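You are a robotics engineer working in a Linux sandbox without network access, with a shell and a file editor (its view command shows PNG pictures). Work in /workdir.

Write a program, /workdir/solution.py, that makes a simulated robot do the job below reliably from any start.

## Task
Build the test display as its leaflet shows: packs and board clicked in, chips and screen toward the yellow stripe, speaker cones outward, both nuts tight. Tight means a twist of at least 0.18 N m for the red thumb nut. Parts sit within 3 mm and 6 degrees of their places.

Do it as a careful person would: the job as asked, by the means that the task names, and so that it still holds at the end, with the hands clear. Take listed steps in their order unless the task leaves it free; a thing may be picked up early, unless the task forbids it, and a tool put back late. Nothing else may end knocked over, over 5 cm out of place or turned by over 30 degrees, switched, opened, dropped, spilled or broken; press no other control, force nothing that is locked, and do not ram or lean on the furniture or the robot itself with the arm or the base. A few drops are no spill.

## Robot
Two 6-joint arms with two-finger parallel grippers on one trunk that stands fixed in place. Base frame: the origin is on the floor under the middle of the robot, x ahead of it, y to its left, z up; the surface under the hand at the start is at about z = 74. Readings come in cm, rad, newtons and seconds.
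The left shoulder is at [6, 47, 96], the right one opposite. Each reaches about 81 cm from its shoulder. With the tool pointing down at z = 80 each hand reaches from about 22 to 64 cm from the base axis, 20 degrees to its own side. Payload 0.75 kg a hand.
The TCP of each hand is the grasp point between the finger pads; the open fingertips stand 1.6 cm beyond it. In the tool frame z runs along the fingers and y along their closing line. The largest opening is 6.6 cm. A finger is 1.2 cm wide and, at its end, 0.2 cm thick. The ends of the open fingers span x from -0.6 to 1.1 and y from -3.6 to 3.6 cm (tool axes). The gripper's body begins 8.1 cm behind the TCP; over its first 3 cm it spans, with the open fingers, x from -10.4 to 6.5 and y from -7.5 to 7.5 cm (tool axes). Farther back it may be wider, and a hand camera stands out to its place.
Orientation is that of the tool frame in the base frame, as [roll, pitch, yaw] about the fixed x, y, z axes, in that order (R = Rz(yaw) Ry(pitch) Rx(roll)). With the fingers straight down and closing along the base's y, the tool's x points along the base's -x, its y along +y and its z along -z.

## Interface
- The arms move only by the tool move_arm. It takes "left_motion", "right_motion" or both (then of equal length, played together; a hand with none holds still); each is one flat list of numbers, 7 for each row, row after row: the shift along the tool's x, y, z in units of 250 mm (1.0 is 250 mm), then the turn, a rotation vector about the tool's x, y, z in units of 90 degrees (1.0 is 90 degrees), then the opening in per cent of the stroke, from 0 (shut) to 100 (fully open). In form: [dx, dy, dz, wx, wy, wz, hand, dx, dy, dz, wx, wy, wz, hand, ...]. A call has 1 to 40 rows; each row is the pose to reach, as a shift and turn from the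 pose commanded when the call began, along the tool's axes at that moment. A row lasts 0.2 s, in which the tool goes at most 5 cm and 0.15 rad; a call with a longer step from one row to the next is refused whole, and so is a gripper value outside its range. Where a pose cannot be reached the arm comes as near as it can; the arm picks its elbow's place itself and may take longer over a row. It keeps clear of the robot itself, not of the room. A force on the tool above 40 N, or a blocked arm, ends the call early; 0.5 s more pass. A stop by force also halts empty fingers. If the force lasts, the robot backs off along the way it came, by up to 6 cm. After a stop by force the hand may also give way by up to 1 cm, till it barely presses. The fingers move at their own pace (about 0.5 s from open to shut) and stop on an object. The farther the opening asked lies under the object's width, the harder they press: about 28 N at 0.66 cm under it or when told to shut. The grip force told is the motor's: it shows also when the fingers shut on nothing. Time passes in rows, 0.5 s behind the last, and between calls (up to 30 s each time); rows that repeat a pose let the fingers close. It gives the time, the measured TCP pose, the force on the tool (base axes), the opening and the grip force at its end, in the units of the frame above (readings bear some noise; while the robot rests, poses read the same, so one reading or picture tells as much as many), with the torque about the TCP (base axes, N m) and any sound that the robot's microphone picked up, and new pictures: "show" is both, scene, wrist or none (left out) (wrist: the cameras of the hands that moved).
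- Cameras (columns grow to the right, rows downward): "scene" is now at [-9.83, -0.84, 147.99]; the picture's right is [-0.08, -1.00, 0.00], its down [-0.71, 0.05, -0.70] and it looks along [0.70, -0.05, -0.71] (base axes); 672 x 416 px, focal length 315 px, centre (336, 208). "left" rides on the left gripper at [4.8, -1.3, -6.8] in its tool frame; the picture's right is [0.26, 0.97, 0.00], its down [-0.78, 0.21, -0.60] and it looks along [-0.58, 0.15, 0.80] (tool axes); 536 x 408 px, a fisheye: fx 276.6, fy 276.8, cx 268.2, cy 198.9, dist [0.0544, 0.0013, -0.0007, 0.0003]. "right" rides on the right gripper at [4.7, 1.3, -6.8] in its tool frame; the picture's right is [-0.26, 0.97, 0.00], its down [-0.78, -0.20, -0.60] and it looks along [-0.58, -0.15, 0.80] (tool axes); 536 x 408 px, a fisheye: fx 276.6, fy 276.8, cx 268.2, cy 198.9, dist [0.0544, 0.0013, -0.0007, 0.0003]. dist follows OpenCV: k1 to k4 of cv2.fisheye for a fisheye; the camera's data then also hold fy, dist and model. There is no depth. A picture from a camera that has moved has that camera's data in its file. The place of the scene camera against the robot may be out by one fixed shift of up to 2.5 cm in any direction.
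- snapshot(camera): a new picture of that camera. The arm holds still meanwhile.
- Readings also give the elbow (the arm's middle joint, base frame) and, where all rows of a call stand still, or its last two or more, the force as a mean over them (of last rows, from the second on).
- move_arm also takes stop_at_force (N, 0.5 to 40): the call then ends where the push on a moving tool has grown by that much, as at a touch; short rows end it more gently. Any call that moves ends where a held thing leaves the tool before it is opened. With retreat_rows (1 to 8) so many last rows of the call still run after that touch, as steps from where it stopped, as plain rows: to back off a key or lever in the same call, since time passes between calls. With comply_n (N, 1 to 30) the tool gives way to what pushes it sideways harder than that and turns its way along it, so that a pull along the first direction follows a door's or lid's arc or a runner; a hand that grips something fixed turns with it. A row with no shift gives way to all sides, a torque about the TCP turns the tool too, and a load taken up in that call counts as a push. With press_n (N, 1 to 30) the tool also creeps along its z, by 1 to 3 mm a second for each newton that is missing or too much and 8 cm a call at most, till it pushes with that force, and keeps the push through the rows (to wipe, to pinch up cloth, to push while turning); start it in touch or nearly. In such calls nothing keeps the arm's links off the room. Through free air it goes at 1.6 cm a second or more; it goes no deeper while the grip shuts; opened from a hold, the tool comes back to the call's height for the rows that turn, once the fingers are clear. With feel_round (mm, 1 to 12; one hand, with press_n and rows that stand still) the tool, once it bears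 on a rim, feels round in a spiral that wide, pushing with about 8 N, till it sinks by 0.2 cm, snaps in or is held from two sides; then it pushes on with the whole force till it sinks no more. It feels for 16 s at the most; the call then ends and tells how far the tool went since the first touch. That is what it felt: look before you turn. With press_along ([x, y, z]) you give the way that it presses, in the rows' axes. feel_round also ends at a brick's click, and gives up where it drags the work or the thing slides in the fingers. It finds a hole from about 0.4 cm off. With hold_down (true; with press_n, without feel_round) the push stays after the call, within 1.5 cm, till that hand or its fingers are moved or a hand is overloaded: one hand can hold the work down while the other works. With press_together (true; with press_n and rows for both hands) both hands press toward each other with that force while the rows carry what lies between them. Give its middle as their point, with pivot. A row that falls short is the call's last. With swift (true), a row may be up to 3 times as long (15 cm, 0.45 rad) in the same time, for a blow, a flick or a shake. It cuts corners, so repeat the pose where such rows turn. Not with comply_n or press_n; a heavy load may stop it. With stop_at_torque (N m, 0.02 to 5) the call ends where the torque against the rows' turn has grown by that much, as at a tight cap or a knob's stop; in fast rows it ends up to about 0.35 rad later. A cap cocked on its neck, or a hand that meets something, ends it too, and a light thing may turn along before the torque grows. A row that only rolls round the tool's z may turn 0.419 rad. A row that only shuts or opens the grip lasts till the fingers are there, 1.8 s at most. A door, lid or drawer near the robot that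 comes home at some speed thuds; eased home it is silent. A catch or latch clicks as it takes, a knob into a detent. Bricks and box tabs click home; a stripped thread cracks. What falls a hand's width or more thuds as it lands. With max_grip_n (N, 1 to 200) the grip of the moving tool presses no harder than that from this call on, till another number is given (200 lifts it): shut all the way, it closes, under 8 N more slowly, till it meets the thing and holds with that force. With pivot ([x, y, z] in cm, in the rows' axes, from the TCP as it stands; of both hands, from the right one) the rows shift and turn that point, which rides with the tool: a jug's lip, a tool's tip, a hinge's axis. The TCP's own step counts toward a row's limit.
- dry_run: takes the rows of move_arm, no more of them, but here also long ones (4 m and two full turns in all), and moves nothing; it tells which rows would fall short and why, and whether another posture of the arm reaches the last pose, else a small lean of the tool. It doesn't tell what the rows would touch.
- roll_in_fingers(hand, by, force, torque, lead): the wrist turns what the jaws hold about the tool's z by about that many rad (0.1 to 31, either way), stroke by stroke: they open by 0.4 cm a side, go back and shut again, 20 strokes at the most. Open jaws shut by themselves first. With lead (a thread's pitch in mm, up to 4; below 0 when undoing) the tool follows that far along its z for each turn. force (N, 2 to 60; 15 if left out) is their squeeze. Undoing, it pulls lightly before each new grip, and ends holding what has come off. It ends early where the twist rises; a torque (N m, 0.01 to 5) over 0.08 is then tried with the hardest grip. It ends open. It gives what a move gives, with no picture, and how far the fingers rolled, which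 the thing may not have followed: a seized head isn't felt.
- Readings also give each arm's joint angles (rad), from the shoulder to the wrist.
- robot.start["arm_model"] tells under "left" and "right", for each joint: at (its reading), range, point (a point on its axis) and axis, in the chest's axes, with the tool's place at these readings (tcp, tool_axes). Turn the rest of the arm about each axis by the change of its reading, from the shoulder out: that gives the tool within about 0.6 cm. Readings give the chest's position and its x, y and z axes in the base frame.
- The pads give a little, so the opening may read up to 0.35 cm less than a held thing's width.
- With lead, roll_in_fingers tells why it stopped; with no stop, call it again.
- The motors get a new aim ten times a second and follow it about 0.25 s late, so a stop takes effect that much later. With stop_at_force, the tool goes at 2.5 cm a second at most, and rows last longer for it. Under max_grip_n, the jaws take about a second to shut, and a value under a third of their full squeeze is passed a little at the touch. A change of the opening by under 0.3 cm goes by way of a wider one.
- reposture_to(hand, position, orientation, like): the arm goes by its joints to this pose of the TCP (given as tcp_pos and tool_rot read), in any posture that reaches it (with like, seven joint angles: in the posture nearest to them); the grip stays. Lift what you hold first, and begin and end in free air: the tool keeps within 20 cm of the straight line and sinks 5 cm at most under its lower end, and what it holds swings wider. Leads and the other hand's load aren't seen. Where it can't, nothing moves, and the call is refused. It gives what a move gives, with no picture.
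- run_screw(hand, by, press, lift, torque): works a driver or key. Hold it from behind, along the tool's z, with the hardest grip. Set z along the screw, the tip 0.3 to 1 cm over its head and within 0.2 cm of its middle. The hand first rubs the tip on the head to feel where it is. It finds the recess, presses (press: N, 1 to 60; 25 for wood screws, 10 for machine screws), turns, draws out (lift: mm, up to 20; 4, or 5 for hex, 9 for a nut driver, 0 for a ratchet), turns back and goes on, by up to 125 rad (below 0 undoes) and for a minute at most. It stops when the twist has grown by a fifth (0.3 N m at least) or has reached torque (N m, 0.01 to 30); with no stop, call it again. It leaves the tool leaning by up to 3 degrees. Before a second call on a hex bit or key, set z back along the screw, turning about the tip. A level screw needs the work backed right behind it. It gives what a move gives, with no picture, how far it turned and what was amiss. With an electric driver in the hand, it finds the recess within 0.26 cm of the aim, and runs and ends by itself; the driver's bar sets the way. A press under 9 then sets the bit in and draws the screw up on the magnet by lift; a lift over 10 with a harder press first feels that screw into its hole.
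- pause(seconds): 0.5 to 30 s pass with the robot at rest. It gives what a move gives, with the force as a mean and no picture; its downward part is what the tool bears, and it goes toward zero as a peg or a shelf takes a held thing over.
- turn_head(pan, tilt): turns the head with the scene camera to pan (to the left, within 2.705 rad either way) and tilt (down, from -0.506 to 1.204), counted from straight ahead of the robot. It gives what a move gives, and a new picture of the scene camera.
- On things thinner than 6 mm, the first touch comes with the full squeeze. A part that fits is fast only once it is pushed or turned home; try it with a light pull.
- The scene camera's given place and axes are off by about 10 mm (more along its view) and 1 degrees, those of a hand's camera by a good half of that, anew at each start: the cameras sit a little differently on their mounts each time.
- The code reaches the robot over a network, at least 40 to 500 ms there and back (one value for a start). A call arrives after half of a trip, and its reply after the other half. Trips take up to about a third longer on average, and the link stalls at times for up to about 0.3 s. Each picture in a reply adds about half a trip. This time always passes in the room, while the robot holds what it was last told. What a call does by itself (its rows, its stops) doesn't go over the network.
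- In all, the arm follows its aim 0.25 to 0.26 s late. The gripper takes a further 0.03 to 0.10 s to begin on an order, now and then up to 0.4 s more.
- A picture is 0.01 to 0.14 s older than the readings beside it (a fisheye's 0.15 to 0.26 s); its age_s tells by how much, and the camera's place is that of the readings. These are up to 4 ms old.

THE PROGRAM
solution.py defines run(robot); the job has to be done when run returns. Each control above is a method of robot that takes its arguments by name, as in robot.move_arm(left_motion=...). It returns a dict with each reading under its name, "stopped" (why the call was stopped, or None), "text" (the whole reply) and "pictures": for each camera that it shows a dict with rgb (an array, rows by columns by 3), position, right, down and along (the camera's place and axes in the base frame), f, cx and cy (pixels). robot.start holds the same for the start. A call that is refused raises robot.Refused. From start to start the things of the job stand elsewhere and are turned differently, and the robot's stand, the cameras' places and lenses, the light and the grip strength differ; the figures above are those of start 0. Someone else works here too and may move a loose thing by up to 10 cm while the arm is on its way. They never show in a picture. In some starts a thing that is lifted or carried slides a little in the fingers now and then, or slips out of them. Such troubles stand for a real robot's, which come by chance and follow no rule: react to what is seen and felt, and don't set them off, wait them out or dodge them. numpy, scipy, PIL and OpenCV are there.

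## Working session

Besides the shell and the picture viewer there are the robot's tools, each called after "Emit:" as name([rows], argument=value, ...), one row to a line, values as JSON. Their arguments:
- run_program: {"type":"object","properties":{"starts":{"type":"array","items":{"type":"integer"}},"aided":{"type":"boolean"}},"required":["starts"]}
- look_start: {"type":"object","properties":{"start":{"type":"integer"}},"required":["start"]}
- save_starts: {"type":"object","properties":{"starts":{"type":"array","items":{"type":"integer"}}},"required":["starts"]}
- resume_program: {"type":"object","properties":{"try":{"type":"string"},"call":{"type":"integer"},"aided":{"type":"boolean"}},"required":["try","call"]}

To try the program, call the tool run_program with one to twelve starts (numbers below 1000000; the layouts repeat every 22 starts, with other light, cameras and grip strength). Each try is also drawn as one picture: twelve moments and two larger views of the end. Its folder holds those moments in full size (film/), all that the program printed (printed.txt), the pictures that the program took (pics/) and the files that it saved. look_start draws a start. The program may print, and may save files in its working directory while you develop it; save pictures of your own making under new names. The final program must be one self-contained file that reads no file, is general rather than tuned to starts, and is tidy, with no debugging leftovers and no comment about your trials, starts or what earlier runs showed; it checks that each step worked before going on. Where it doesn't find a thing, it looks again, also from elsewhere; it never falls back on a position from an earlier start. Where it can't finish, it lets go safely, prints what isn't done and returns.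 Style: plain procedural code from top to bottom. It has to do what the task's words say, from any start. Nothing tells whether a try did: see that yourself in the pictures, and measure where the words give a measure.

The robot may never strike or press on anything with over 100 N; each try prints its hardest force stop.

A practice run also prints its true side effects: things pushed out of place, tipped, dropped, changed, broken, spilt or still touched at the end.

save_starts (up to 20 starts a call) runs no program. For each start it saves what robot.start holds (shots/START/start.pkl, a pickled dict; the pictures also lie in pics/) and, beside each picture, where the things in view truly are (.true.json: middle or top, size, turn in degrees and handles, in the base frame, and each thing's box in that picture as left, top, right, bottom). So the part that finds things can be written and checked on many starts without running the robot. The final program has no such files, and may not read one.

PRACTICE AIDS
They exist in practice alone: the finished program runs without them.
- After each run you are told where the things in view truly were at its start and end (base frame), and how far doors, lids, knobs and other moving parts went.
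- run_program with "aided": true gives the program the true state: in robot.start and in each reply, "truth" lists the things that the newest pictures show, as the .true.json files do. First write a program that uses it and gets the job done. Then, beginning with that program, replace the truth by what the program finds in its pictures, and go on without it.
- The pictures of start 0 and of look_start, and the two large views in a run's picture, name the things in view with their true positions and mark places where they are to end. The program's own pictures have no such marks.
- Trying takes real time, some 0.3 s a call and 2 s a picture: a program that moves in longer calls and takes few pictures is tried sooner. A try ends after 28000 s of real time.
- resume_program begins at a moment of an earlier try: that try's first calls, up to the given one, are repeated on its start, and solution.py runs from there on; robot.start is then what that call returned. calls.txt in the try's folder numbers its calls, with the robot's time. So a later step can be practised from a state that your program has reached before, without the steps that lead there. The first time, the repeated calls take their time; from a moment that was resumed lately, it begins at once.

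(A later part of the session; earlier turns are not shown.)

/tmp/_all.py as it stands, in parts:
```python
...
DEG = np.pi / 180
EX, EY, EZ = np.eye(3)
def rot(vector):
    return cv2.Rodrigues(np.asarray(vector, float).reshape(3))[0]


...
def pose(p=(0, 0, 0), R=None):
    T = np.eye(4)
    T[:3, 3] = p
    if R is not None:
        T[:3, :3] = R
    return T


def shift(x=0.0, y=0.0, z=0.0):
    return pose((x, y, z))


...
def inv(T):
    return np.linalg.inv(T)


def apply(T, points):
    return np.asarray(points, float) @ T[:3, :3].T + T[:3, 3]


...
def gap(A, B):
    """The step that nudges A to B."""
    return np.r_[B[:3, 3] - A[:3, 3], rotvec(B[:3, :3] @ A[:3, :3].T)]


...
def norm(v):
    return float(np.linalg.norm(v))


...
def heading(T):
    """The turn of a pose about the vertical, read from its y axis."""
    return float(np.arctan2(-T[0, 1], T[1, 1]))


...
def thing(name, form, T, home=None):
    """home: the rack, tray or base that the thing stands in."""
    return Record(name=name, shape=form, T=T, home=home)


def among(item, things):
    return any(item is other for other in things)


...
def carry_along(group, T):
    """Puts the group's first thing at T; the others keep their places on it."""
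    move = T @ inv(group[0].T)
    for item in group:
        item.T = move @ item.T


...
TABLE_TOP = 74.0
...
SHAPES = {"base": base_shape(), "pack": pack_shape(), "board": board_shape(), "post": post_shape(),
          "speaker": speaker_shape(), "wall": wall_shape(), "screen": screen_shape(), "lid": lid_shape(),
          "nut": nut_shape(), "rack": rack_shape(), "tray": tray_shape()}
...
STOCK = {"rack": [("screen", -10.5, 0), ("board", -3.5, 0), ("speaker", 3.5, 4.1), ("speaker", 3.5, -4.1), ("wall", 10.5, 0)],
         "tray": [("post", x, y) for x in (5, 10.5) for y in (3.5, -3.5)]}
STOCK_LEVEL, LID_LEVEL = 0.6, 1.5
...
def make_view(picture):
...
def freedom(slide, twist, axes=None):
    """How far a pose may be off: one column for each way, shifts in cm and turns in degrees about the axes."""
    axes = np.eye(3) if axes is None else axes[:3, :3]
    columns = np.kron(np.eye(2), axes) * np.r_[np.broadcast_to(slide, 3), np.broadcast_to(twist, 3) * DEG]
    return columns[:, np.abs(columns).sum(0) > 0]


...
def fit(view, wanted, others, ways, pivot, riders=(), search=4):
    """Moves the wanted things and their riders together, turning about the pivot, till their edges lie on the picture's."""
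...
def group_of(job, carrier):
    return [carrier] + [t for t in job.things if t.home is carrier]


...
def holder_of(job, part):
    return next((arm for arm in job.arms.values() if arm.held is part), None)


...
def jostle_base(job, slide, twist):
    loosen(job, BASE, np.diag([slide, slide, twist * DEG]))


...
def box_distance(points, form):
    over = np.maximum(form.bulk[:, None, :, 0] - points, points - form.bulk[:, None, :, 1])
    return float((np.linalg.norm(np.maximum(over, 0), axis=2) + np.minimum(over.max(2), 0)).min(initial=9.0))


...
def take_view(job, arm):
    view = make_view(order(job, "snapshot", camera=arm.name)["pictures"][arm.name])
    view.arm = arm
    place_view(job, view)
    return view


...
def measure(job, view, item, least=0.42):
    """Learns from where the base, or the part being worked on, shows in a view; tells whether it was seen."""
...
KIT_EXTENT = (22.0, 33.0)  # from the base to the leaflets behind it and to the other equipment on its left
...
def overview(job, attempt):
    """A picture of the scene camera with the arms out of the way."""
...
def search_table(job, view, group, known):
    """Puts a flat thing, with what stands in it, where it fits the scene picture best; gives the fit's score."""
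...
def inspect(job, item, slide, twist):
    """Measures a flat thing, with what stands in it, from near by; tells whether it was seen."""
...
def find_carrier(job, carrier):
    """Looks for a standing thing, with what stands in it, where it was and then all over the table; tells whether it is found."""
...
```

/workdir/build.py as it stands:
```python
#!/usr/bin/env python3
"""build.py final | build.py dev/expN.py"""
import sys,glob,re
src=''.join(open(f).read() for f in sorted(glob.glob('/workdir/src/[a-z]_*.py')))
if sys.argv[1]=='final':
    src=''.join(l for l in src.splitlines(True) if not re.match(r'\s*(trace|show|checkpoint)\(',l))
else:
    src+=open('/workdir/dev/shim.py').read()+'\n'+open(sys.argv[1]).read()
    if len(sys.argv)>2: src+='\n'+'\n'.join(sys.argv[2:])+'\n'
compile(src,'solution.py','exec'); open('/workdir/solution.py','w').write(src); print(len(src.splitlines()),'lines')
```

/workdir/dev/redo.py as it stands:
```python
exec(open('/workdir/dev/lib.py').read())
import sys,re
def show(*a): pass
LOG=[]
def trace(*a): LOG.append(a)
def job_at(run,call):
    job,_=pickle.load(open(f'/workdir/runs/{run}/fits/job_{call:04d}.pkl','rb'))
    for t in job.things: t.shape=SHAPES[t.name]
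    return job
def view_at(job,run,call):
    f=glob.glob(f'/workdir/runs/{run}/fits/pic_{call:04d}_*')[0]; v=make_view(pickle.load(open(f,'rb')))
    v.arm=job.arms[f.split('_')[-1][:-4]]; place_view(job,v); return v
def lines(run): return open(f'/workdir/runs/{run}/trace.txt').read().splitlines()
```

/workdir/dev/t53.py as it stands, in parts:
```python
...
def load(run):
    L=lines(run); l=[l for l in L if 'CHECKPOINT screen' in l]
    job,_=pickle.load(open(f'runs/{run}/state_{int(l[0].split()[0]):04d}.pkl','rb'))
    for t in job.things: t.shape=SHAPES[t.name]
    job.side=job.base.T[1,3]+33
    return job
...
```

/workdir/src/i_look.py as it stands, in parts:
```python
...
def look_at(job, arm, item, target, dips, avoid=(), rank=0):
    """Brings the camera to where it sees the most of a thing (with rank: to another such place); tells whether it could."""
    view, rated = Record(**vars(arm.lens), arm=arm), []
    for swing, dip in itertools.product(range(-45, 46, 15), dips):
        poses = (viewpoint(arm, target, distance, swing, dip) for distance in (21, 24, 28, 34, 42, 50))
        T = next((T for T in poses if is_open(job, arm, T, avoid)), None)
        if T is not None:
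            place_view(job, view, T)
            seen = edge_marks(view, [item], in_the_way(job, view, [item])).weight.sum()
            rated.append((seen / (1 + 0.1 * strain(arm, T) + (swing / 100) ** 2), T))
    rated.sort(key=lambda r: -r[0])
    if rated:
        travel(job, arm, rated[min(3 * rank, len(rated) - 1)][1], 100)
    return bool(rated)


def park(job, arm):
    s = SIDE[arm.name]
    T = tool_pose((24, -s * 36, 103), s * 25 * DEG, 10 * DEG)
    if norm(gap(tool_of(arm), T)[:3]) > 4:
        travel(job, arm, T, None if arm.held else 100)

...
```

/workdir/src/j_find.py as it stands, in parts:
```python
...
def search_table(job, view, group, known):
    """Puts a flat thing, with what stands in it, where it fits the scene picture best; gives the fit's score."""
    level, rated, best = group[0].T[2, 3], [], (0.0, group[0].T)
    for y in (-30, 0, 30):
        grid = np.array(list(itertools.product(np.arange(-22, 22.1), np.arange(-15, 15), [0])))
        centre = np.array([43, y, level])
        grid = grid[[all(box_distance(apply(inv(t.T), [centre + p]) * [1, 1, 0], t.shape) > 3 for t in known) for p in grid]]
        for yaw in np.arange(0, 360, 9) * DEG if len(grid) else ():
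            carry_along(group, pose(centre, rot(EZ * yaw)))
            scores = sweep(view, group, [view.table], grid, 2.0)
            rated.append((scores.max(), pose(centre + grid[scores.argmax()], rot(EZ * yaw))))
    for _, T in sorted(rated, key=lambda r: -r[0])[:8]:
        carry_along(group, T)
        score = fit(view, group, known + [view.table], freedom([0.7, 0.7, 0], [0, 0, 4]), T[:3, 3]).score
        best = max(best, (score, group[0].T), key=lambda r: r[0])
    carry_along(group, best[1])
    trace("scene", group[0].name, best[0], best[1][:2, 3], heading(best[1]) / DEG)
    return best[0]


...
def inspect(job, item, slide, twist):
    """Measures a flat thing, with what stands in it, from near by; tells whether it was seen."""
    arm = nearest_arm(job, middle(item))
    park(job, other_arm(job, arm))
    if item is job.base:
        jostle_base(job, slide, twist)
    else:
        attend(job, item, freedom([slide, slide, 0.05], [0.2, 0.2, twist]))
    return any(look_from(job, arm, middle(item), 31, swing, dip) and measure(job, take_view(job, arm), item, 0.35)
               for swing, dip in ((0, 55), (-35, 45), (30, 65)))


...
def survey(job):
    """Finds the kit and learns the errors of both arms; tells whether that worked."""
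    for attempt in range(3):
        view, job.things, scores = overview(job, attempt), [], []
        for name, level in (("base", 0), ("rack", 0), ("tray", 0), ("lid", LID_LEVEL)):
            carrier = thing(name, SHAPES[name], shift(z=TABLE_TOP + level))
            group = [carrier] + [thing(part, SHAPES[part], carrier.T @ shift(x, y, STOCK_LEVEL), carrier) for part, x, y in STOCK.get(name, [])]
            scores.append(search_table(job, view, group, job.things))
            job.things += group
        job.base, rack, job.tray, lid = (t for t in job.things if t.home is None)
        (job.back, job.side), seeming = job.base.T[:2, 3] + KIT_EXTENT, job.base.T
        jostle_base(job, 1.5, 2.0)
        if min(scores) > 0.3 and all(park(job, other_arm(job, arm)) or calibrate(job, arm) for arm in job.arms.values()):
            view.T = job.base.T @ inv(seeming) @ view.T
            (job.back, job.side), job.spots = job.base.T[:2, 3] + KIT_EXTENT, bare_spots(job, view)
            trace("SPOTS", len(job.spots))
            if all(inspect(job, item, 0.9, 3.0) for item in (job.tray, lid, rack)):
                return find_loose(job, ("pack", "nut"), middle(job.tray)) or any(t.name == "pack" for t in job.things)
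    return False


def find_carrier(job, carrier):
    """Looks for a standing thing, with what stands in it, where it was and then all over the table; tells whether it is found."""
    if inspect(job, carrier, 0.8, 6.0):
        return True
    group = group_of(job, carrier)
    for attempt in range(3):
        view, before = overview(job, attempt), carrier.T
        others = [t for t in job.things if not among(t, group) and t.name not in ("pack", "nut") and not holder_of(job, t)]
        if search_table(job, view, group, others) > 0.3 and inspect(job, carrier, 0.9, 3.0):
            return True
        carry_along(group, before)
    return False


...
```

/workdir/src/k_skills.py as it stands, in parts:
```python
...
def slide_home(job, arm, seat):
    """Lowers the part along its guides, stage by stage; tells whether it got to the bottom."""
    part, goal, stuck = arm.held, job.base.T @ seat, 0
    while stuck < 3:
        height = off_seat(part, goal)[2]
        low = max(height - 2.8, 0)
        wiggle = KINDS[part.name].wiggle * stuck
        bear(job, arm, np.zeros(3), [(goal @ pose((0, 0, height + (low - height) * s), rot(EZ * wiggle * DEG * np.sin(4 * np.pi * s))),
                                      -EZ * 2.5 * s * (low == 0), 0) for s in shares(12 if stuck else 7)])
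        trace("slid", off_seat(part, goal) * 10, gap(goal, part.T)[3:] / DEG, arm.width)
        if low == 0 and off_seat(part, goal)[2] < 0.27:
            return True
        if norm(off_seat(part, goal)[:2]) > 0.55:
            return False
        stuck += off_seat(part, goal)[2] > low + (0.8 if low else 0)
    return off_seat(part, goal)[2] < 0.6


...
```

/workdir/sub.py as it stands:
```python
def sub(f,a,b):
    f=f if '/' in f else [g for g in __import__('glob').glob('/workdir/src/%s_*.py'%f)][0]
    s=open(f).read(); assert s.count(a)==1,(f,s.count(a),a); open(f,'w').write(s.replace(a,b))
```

```bash
cd /workdir; for k in rack lid; do grep -h "measure $k" runs/01[78]*/trace.txt runs/02[01]*/trace.txt | awk '$1<40{print $6}' | sort | head -12 | tr '\n' ' '; echo; done; for k in base rack lid; do grep -h "scene $k" runs/01[78]*/trace.txt runs/02[01]*/trace.txt | awk '$1<40{print $5}' | sort | head -12 | tr '\n' ' '; echo; done
cat > /tmp/e.py <<'EOF'
from sub import sub
sub('k','[:2]) > 0.55:','[:2]) > 0.62:')
sub('j','''    """Puts a flat thing, with what stands in it, where it fits the scene picture best; gives the fit's score."""
    level, rated, best = group[0].T[2, 3], [], (0.0, group[0].T)
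    for y in (-30, 0, 30):
        grid = np.array(list(itertools.product(np.arange(-22, 22.1), np.arange(-15, 15), [0])))
        centre = np.array([43, y, level])
        grid = grid[[all(box_distance(apply(inv(t.T), [centre + p]) * [1, 1, 0], t.shape) > 3 for t in known) for p in grid]]
''','''    """The poses, best first, at which a flat thing with what stands in it fits the scene picture; it is put at the best."""
    start, rated, fitted, found = group[0].T, [], [], []
    for y in (-30, 0, 30):
        centre = np.array([43, y, start[2, 3]])
        grid = np.array(list(itertools.product(np.arange(-22, 22.1), np.arange(-15, 15), [0])))
        grid = grid[((centre + grid)[:, :2] < (job.back, job.side - 4)).all(1)]
        grid = grid[[all(box_distance(apply(inv(t.T), [centre + p]) * [1, 1, 0], t.shape) > 3 for t in known) for p in grid]]
''')
sub('j','''    for _, T in sorted(rated, key=lambda r: -r[0])[:8]:
        carry_along(group, T)
        score = fit(view, group, known + [view.table], freedom([0.7, 0.7, 0], [0, 0, 4]), T[:3, 3]).score
        best = max(best, (score, group[0].T), key=lambda r: r[0])
    carry_along(group, best[1])
    trace("scene", group[0].name, best[0], best[1][:2, 3], heading(best[1]) / DEG)
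    return best[0]
''','''    rated.sort(key=lambda r: -r[0])
    for T in [T for _, T in rated[:8]] + [T @ pose(R=rot(EZ * np.pi)) for _, T in rated[:3]]:
        carry_along(group, T)
        fitted.append((fit(view, group, known + [view.table], freedom([0.7, 0.7, 0], [0, 0, 4]), T[:3, 3]).score, group[0].T))
    for score, T in sorted(fitted, key=lambda f: -f[0]):
        if score > 0.25 and all(norm(gap(T, other) * [1, 1, 1, 10, 10, 10]) > 3 for other in found):
            found.append(T)
            trace("scene", group[0].name, score, T[:2, 3], heading(T) / DEG)
    carry_along(group, found[0] if found else start)
    return found
''')
sub('j','''        view, job.things, scores = overview(job, attempt), [], []
''','''        view, job.things, job.back, job.side, seen = overview(job, attempt), [], np.inf, np.inf, True
''')
sub('j','''            scores.append(search_table(job, view, group, job.things))
            job.things += group
        job.base, rack, job.tray, lid = (t for t in job.things if t.home is None)
        (job.back, job.side), seeming = job.base.T[:2, 3] + KIT_EXTENT, job.base.T
        jostle_base(job, 1.5, 2.0)
        if min(scores) > 0.3 and all(''','''            seen &= bool(search_table(job, view, group, job.things))
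            job.things += group
            job.back, job.side = job.things[0].T[:2, 3] + KIT_EXTENT
        job.base, rack, job.tray, lid = (t for t in job.things if t.home is None)
        seeming = job.base.T
        jostle_base(job, 1.5, 2.0)
        if seen and all(''')
sub('j','''            if all(inspect(job, item, 0.9, 3.0) for item in (job.tray, lid, rack)):''','''            if all(find_carrier(job, item) for item in (job.tray, lid, rack)):''')
sub('j','''    if inspect(job, carrier, 0.8, 6.0):
        return True
    group = group_of(job, carrier)
    for attempt in range(3):
        view, before = overview(job, attempt), carrier.T
        others = [t for t in job.things if not among(t, group) and t.name not in ("pack", "nut") and not holder_of(job, t)]
        if search_table(job, view, group, others) > 0.3 and inspect(job, carrier, 0.9, 3.0):
            return True
        carry_along(group, before)
    return False
''','''    if inspect(job, carrier, 0.9, 4.0):
        return True
    group, before = group_of(job, carrier), carrier.T
    others = [t for t in job.things if not among(t, group) and t.name not in ("pack", "nut") and not holder_of(job, t)]
    for attempt in range(3):
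        for T in search_table(job, overview(job, attempt), group, others)[:3]:
            carry_along(group, T)
            if inspect(job, carrier, 0.9, 4.0):
                return True
        carry_along(group, before)
    return False
''')
sub('j','measure(job, take_view(job, arm), item, 0.35)\n','measure(job, take_view(job, arm), item)\n')
EOF
PYTHONPATH=/workdir python3 /tmp/e.py
cat > dev/t61.py <<'EOF'
exec(open('/workdir/dev/redo.py').read())
import time
for run in sys.argv[1:]:
  for f in sorted(glob.glob(f'runs/{run}/fits/pic_*_scene.pkl'))[:3]:
    view=make_view(pickle.load(open(f,'rb'))); job=Record(things=[],back=np.inf,side=np.inf); LOG.clear(); t0=time.time()
    for name, level in (("base", 0), ("rack", 0), ("tray", 0), ("lid", LID_LEVEL)):
        carrier = thing(name, SHAPES[name], shift(z=TABLE_TOP + level))
        group = [carrier] + [thing(part, SHAPES[part], carrier.T @ shift(x, y, STOCK_LEVEL), carrier) for part, x, y in STOCK.get(name, [])]
        search_table(job, view, group, job.things); job.things+=group; job.back, job.side = job.things[0].T[:2, 3] + KIT_EXTENT
    b=job.things[0].T[:2,3]
    print(run[9:],'%.0fs'%(time.time()-t0),' || '.join(n+' '+'; '.join('%.2f (%.0f %.0f) %.0f'%(l[2],*(l[3]-b),l[4]) for l in [l for l in LOG if l[1]==n][:3 if n=='tray' else 2]) for n in('base','rack','tray','lid')),flush=True)
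EOF
python3 dev/t61.py 021_start84 021_start73 > /tmp/o1 & python3 dev/t61.py 021_start82 021_start69 018_start47 020_start62 020_start50 021_start71 > /tmp/o2; wait; cat /tmp/o1 /tmp/o2
```

```text
0.67 0.67 0.68 0.68 0.70 0.71 0.71 0.71 0.71 0.72 0.72 0.72 
0.26 0.33 0.35 0.60 0.60 0.61 0.62 0.64 0.64 0.64 0.65 0.66 
0.64 0.67 0.67 0.68 0.69 0.69 0.69 0.71 0.71 0.72 0.72 0.73 
0.49 0.50 0.51 0.51 0.53 0.53 0.54 0.54 0.55 0.56 0.56 0.57 
0.53 0.54 0.54 0.56 0.60 0.60 0.61 0.61 0.61 0.62 0.62 0.62 
84 10s base 0.76 (0 -0) -1; 0.52 (0 0) 179 || rack 0.64 (4 20) 1; 0.41 (4 20) -179 || tray 0.60 (1 -19) -5; 0.37 (1 -19) 174; 0.27 (21 -3) -4 || lid 0.54 (12 -1) -4; 0.54 (12 -1) 176
84 9s base 0.76 (0 0) -1; 0.51 (-0 -0) 179 || rack 0.64 (4 20) 1; 0.42 (4 20) -179 || tray 0.30 (21 -3) -4; 0.29 (21 29) 39; 0.26 (22 27) 54 || lid 0.42 (-8 -16) 174; 0.41 (-8 -16) -6
84 8s base 0.75 (-0 0) -1; 0.53 (-0 0) 179 || rack 0.64 (4 20) 1; 0.40 (4 20) -179 || tray 0.58 (1 -19) -5; 0.38 (1 -19) 174; 0.26 (21 -3) -5 || lid 0.50 (12 -1) 176; 0.49 (12 -1) -5
73 10s base 0.76 (0 -0) -1; 0.55 (0 0) 179 || rack 0.70 (3 21) 3; 0.43 (-4 21) -177 || tray 0.57 (-2 -21) 3; 0.33 (-2 -21) -177; 0.31 (19 22) 180 || lid 0.62 (13 -3) -12; 0.62 (13 -3) 167
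73 10s base 0.77 (0 -0) -1; 0.56 (0 0) 179 || rack 0.69 (3 21) 4; 0.43 (3 21) -177 || tray 0.62 (-2 -21) 3; 0.33 (-2 -21) -177; 0.27 (18 27) -88 || lid 0.66 (13 -3) 168; 0.66 (13 -3) -12
73 9s base 0.77 (0 0) -1; 0.56 (0 0) 179 || rack 0.70 (3 21) 4; 0.42 (3 21) -177 || tray 0.59 (-2 -21) 3; 0.34 (-2 -21) -177; 0.30 (18 21) -178 || lid 0.65 (13 -3) 168; 0.64 (13 -3) -12
82 10s base 0.67 (0 0) 0; 0.51 (0 -0) 180 || rack 0.49 (3 23) 4; 0.36 (12 23) -179 || tray 0.49 (-2 -21) -3; 0.38 (-2 -21) 177 || lid 0.62 (15 0) 164; 0.60 (15 0) -13
69 10s base 0.69 (0 -0) -0; 0.46 (-0 0) -180 || rack 0.50 (5 24) 2; 0.35 (13 23) 179 || tray 0.53 (5 -21) 3; 0.32 (5 -20) -180; 0.31 (17 4) 84 || lid 0.60 (13 0) -5; 0.58 (13 -0) 174
47 10s base 0.69 (0 0) 2; 0.46 (-0 -0) -178 || rack 0.53 (4 24) 2; 0.34 (4 24) -178 || tray 0.52 (6 -20) 4; 0.33 (5 -20) -178; 0.30 (17 4) 88 || lid 0.64 (13 0) -4; 0.63 (13 0) 176
62 8s base 0.71 (0 0) -1; 0.49 (-0 0) 179 || rack 0.56 (4 21) -0; 0.38 (-3 21) 180 || tray 0.58 (1 -19) -6; 0.37 (1 -19) 174; 0.29 (21 28) 48 || lid 0.54 (12 -1) 176; 0.53 (12 -1) -4
50 10s base 0.77 (0 0) 0; 0.55 (0 -0) -180 || rack 0.54 (-1 23) 0; 0.35 (-0 23) 178 || tray 0.65 (9 -21) 1; 0.46 (9 -21) -179; 0.28 (9 -25) -175 || lid 0.76 (14 -0) 20; 0.75 (14 0) -160
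71 10s base 0.69 (-0 0) -1; 0.50 (0 0) 180 || rack 0.53 (3 22) -2; 0.36 (3 22) 178 || tray 0.53 (3 -20) 8; 0.36 (3 -20) -173; 0.30 (19 24) 180 || lid 0.60 (16 1) 6; 0.58 (16 1) -172
```

```bash
cd /workdir && ls && cat src/j_find.py
```

```text
build.py
dev
fv.py
mont.py
pics
runs
shots
solution.py
src
src_bak_0720
src_bak_0825
src_bak_1005
src_v1
start0
sub.py
tr.sh
v


# ----------------------------------------------------------------------------------------------
# Finding things
# ----------------------------------------------------------------------------------------------
TINTS = {"pack": BLUE, "nut": RED, "lid": YELLOW}
TABLE_TINT = np.float32([0.69, 1.0, 1.34])
KIT_EXTENT = (22.0, 33.0)  # from the base to the leaflets behind it and to the other equipment on its left
DECK_SHADOW = 24.0  # up to here the robot's deck may hide the table from the scene camera


def overview(job, attempt):
    """A picture of the scene camera with the arms out of the way."""
    for arm in job.arms.values():
        park(job, arm)
    pan, tilt = ((0.0, 0.85), (0.25, 0.75), (-0.25, 0.95))[attempt % 3]
    view = make_view(order(job, "turn_head", pan=pan, tilt=tilt)["pictures"]["scene"])
    view.T = pose(job.scene_shift) @ view.T
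    return view


def search_table(job, view, group, known):
    """The poses, best first, at which a flat thing with what stands in it fits the scene picture; it is put at the best."""
    start, rated, fitted, found = group[0].T, [], [], []
    for y in (-30, 0, 30):
        centre = np.array([43, y, start[2, 3]])
        grid = np.array(list(itertools.product(np.arange(-22, 22.1), np.arange(-15, 15), [0])))
        grid = grid[((centre + grid)[:, :2] < (job.back, job.side - 4)).all(1)]
        grid = grid[[all(box_distance(apply(inv(t.T), [centre + p]) * [1, 1, 0], t.shape) > 3 for t in known) for p in grid]]
        for yaw in np.arange(0, 360, 9) * DEG if len(grid) else ():
            carry_along(group, pose(centre, rot(EZ * yaw)))
            scores = sweep(view, group, [view.table], grid, 2.0)
            rated.append((scores.max(), pose(centre + grid[scores.argmax()], rot(EZ * yaw))))
    rated.sort(key=lambda r: -r[0])
    for T in [T for _, T in rated[:8]] + [T @ pose(R=rot(EZ * np.pi)) for _, T in rated[:3]]:
        carry_along(group, T)
        fitted.append((fit(view, group, known + [view.table], freedom([0.7, 0.7, 0], [0, 0, 4]), T[:3, 3]).score, group[0].T))
    for score, T in sorted(fitted, key=lambda f: -f[0]):
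        if score > 0.25 and all(norm(gap(T, other) * [1, 1, 1, 10, 10, 10]) > 3 for other in found):
            found.append(T)
            trace("scene", group[0].name, score, T[:2, 3], heading(T) / DEG)
    carry_along(group, found[0] if found else start)
    return found


def without_cast(light):
    """Takes the camera's colour cast out of a picture by the table's pale blue."""
    r, g, b = np.moveaxis(light, 2, 0)
    table = light[(b > 1.15 * r) & (b < 1.8 * g) & (b < 0.93) & (g < 0.93) & (g > 0.12)]
    return light * TABLE_TINT / np.median(table / table[:, 1:2], 0) if len(table) > 500 else light


def tint_map(view, colour):
    """From -1 to 1 for each pixel: how surely it is of one of the TINTS, glare or not."""
    r, g, b = np.moveaxis(without_cast(view.light), 2, 0)
    leads = {BLUE: (np.minimum(b - 2.1 * g + 1.1 * r, b - r) / (b + 0.02) - 0.21) / 0.08,
             RED: (np.minimum(r - 3 * g + 2 * b, r - b) / (r + 0.03) - 0.3) / 0.2,
             YELLOW: ((np.minimum(r, g) - b) / (np.maximum(r, g) + 0.03) - 0.32) / 0.08}
    return np.clip(leads[colour], -1, 1)


def evidence(job, view, colour):
    """For each pixel: what speaks for the colour, for a dark and for a pale face, and how far known things are."""
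    height, width = view.rgb.shape[:2]
    pixels = np.stack(np.meshgrid(np.arange(0.5, width, 2), np.arange(0.5, height, 2)), -1).reshape(-1, 2)
    depth, _, known, _ = cast(view.T[:3, 3], rays_of(view, pixels), in_the_way(job, view, []))
    depth, taken = (cv2.resize(np.float32(a).reshape(height // 2, -1), (width, height), interpolation=cv2.INTER_NEAREST)
                    for a in (depth * in_picture(view, pixels, 1), (known == colour).all(1)))
    tint = tint_map(view, colour)
    bright = view.light.max(2)
    pale = np.clip(bright / np.percentile(view.light, 85) / 0.3, 0, 2) - 1
    hole = 1 - bright / (cv2.morphologyEx(bright, cv2.MORPH_CLOSE, np.ones((9, 9))) + 0.01)
    other = np.maximum(tint_map(view, RED if colour == BLUE else BLUE), 0)
    faces = [np.minimum(tint, 1 - cv2.dilate(taken, np.ones((5, 5)))),
             np.minimum(-tint, -pale) if colour == BLUE else 8 * hole * (tint > 0), np.minimum(-tint, pale * 0.5)]
    return Record(view=view, faces=np.float32(faces * (1 - other)).reshape(3, -1), depth=depth.ravel())


@functools.cache
def skin_of(kind):
    """Points spread over a part, about its middle: their normals, areas and faces (coloured, dark or pale)."""
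    form, pieces = SHAPES[kind], []
    spacing = form.radius / 9
    for way in np.vstack([np.eye(3), -np.eye(3)]):
        spans = [np.linspace(-h, h, 2 * int(2 * h / spacing) + 3)[1::2] * (w == 0) for h, w in zip(form.high - form.middle, way)]
        rays = unit(np.unique(list(itertools.product(*spans)), axis=0) - way * 900)
        distance, owner, colour, normal = cast(form.middle + way * 900, rays, [thing(kind, form, np.eye(4))])
        keep = (owner == 0) & (normal @ way > np.abs(normal).max(1) - 1e-3)
        area = (form.high - form.low)[way == 0].prod() / len(rays)
        face = np.where((colour == TINTS[kind]).all(1), 0, np.where(colour.max(1) < 100, 1, 2))
        pieces.append([a[keep] for a in (way * 900 + rays * distance[:, None], normal * area / np.maximum(normal @ way, 0.5)[:, None], face)])
    return [np.concatenate(p) for p in zip(*pieces)]


def look_up(clue, points):
    """The pixel of each point, and whether it is in plain view."""
    height, width = clue.view.rgb.shape[:2]
    pixels = np.rint(project(clue.view, points)).astype(int)
    index = np.clip(pixels[..., 1], 0, height - 1) * width + np.clip(pixels[..., 0], 0, width - 1)
    return index, np.linalg.norm(points - clue.view.T[:3, 3], axis=-1) < clue.depth[index] + 0.4


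def likeness(clues, kind, places, turns, level):
    """For each pose of a part's middle: the area that shows as it should less the area that doesn't, and both together."""
    local, normals, faces = skin_of(kind)
    points, normals = places[:, None] + local @ turns.transpose(0, 2, 1), normals @ turns.transpose(0, 2, 1)
    score = whole = 0
    for clue in clues:
        index, free = look_up(clue, points)
        area = np.maximum((normals * unit(clue.view.T[:3, 3] - points)).sum(2), 0) * free
        score, whole = score + (area * clue.faces[faces, index]).sum(1), whole + area.sum(1)
    low = points[..., 2].min(1) - level
    return score - whole * (np.maximum(-low, 0) + np.maximum(low - 1.5, 0)) * 0.3, whole


def resting_turns(kind):
    tips = [EY * tip for tip in range(0, 16 if kind == "lid" else 91, 15)] + [EX * 90] * (kind == "pack")
    return np.array([rot(EZ * yaw * DEG) @ rot(tip * DEG) for tip in tips for yaw in range(0, 360, 15)])


def search_loose(job, views, kind, around, level):
    """The part of this kind, lying at about this level, that best explains the patches of its colour in all the views, or None."""
    clues, dice = [evidence(job, view, TINTS[kind]) for view in views], np.random.default_rng(0)
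    steps = np.arange(-18, 18, 0.5)
    spots = np.array(list(itertools.product(steps + around[0], steps + around[1], level + np.arange(0.8, 4.5, 0.6))))
    votes = np.array([clue.faces[0, index] * free for clue in clues for index, free in [look_up(clue, spots)]])
    spots = spots[(votes.sum(0) > 1.5) & (votes.min(0) > -0.5) & (spots[:, 0] < job.back + 2) & (spots[:, 1] < job.side)]
    if not len(spots):
        return None
    turns = dice.choice(resting_turns(kind), 4000)
    places = dice.choice(spots, 4000) * [1, 1, 0] + dice.normal(size=(4000, 3)) * 0.3
    places[:, 2] += level + 0.5 - (skin_of(kind)[0] @ turns[:, 2].T).min(0)
    scores = np.concatenate([likeness(clues, kind, p, R, level)[0] for p, R in zip(np.split(places, 10), np.split(turns, 10))])
    for keep, size in [(60, 1.0)] * 3 + [(25, 0.6)] * 4 + [(10, 0.35)] * 4 + [(3, 0.15)] * 4:
        best, rows = np.argsort(-scores)[:keep], np.arange(keep)
        jitter = dice.normal(size=(400 // keep, keep, 6)) * dice.random((400 // keep, keep, 1)) * size * np.repeat([0.5, 0.25], 3)
        jitter[0] = 0
        places = (places[best] + jitter[..., :3]).reshape(-1, 3)
        turns = Rotation.from_rotvec(jitter[..., 3:].reshape(-1, 3)).as_matrix() @ np.tile(turns[best], (400 // keep, 1, 1))
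        scores, whole = likeness(clues, kind, places, turns, level)
        best = scores.reshape(-1, keep).argmax(0) * keep + rows
        places, turns, scores, whole = places[best], turns[best], scores[best], whole[best]
    best = scores.argmax()
    part = thing(kind, SHAPES[kind], pose(places[best], turns[best]) @ pose(-SHAPES[kind].middle))
    trace("loose", kind, scores[best] / whole[best], whole[best], places[best], lean(part.T) / DEG, heading(part.T) / DEG)
    return set_to_rest(job, part) if scores[best] > 0.3 * whole[best] and whole[best] > 1.5 * part.shape.radius ** 2 else None


def set_to_rest(job, part):
    """A part that seems nearly upright stands upright, most likely on the table or the tray, and none is sunk into them."""
    if lean(part.T) < {"nut": 20, "lid": 2}.get(part.name, 10) * DEG:
        part.T = pose(middle(part), rot(EZ * heading(part.T))) @ pose(-part.shape.middle)
        level = min((TABLE_TOP, TABLE_TOP + STOCK_LEVEL), key=lambda z: abs(z - part.T[2, 3]))
        if abs(level - part.T[2, 3]) < 0.3:
            part.T[2, 3] = level
    points = apply(part.T, np.vstack([s.points for s in part.shape.solids]))
    over_tray = (np.abs(apply(inv(job.tray.T), points)) < job.tray.shape.high - 0.6)[:, :2].all(1)
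    part.T[2, 3] += max((TABLE_TOP + STOCK_LEVEL * over_tray - points[:, 2]).max(), 0)
    return part


def is_missing(job, kind):
    return sum(t.name == kind for t in job.things) < sum(name == kind for _, name, *_ in SEATS)


def confirm(job, arm, part):
    """Measures the edges of a part from two sides; tells whether it is really there."""
    attend(job, part, freedom(0.6, 6), middle(part))
    seen = [look_at(job, arm, part, middle(part), (45, 60), rank=rank) and measure(job, take_view(job, arm), part) for rank in (0, 2)]
    job.part = None
    return any(seen) and bool(set_to_rest(job, part))


def find_loose(job, kinds, around):
    """Looks for missing parts by their colour, near a place and then farther off; tells whether all are found."""
    levels = [TABLE_TOP] + [TABLE_TOP + POST_TOP] * ("screen" in job.seated)
    for offset in ((0, 0), (-7, 0), (0, 12), (0, -12), (-8, 24), (-8, -24), (10, 0)):
        target, views = np.r_[around[:2] + offset, TABLE_TOP + 1], []
        arm = nearest_arm(job, target)
        park(job, other_arm(job, arm))
        for distance, swing, dip in ((31, -45, 55), (29, -10, 40), (29, 0, 72), (31, 35, 50)):
            if look_from(job, arm, target, distance, swing, dip):
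                views.append(take_view(job, arm))
        for kind, level in itertools.product(kinds, levels):
            while is_missing(job, kind) and len(views) > 1 and (part := search_loose(job, views, kind, target, level)):
                job.things.append(part)
                if kind == "lid" and not confirm(job, arm, part):
                    job.things.pop()
                    break
        if not any(is_missing(job, kind) for kind in kinds):
            return True
    return False


def inspect(job, item, slide, twist):
    """Measures a flat thing, with what stands in it, from near by; tells whether it was seen."""
    arm = nearest_arm(job, middle(item))
    park(job, other_arm(job, arm))
    if item is job.base:
        jostle_base(job, slide, twist)
    else:
        attend(job, item, freedom([slide, slide, 0.05], [0.2, 0.2, twist]))
    return any(look_from(job, arm, middle(item), 31, swing, dip) and measure(job, take_view(job, arm), item)
               for swing, dip in ((0, 55), (-35, 45), (30, 65)))


def bare_spots(job, view):
    """The places in front of the base where the picture shows nothing but table."""
    def colours(points):
        return np.log(pixel_values(view.light, project(view, points)) + 0.01)

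    near = colours(apply(job.base.T, [(-6.5, y, 0) for y in range(-7, 8)]))
    ring = np.array([(r * np.cos(a), r * np.sin(a), 0) for r in (1.2, 2.6) for a in np.arange(8) * np.pi / 4])
    spots = [np.r_[job.base.T[:2, 3] + (x, y), TABLE_TOP] for x, ys in ((-10.6, range(-12, 13, 4)), (-8.8, (-4, 0, 4))) for y in ys]
    rings = [spot + ring for spot in spots]
    changes = [colours(points[points[:, 0] > min(DECK_SHADOW, points[:, 0].max() - 0.1)]) - np.median(near, 0) for points in rings]
    return [spot for spot, change in zip(spots, changes) if np.abs(change).max() < 0.9 and np.ptp(change, axis=1).max() < 0.35]


def survey(job):
    """Finds the kit and learns the errors of both arms; tells whether that worked."""
    for attempt in range(3):
        view, job.things, job.back, job.side, seen = overview(job, attempt), [], np.inf, np.inf, True
        for name, level in (("base", 0), ("rack", 0), ("tray", 0), ("lid", LID_LEVEL)):
            carrier = thing(name, SHAPES[name], shift(z=TABLE_TOP + level))
            group = [carrier] + [thing(part, SHAPES[part], carrier.T @ shift(x, y, STOCK_LEVEL), carrier) for part, x, y in STOCK.get(name, [])]
            seen &= bool(search_table(job, view, group, job.things))
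            job.things += group
            job.back, job.side = job.things[0].T[:2, 3] + KIT_EXTENT
        job.base, rack, job.tray, lid = (t for t in job.things if t.home is None)
        seeming = job.base.T
        jostle_base(job, 1.5, 2.0)
        if seen and all(park(job, other_arm(job, arm)) or calibrate(job, arm) for arm in job.arms.values()):
            view.T = job.base.T @ inv(seeming) @ view.T
            (job.back, job.side), job.spots = job.base.T[:2, 3] + KIT_EXTENT, bare_spots(job, view)
            trace("SPOTS", len(job.spots))
            if all(find_carrier(job, item) for item in (job.tray, lid, rack)):
                return find_loose(job, ("pack", "nut"), middle(job.tray)) or any(t.name == "pack" for t in job.things)
    return False


def find_carrier(job, carrier):
    """Looks for a standing thing, with what stands in it, where it was and then all over the table; tells whether it is found."""
    if inspect(job, carrier, 0.9, 4.0):
        return True
    group, before = group_of(job, carrier), carrier.T
    others = [t for t in job.things if not among(t, group) and t.name not in ("pack", "nut") and not holder_of(job, t)]
    for attempt in range(3):
        for T in search_table(job, overview(job, attempt), group, others)[:3]:
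            carry_along(group, T)
            if inspect(job, carrier, 0.9, 4.0):
                return True
        carry_along(group, before)
    return False


def find_again(job, part):
    """Looks for a part by its colour, or else for what it stands in."""
    trace("FIND AGAIN", part.name)
    if part.name not in TINTS:
        return find_carrier(job, part.home or part)
    if part.home is job.base:
        find_carrier(job, job.base)
    job.things, job.part = [t for t in job.things if t is not part], None
    if not find_loose(job, [part.name], middle(part)):
        job.things.append(part)
```

```bash
cd /workdir && cp -r src src_bak_1140 && python3 build.py final && wc -l solution.py && python3 -m pyflakes solution.py; python3 build.py dev/exp5.py && cat dev/exp5.py | head -40 && (timeout 200 python3 dev/t21.py 16 2>&1 | tail -15)
```

```text
2110 lines
2110 solution.py
2240 lines
RESUME=None; UNTIL=14; _run=run
def run(robot):
    robot=_wrap(robot); del SEATS[UNTIL:]
    try:
        if RESUME:
            job=restore(RESUME,robot); job.__dict__.setdefault('done',list(job.seated)); build(job); wind_up(job)
        else: _run(robot)
    except Exception:
        import traceback; trace(traceback.format_exc()); print(traceback.format_exc()[-600:])
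    print(DEV.calls, round(DEV.clock))
16 pack R7(0)|pack R0(6)|boar L-35(8)|post R28(2)|post R0(0)|post R14(1)|post R0(0)|spea L35+0.6>R14(2)|spea L-28+0.6g>R14(3)|wall L-50(9)|scre R28+1.3(5)|lid R-28(3)|nut R0(2)|nut R0(0) 7s
python3.13: No module named pyflakes
```

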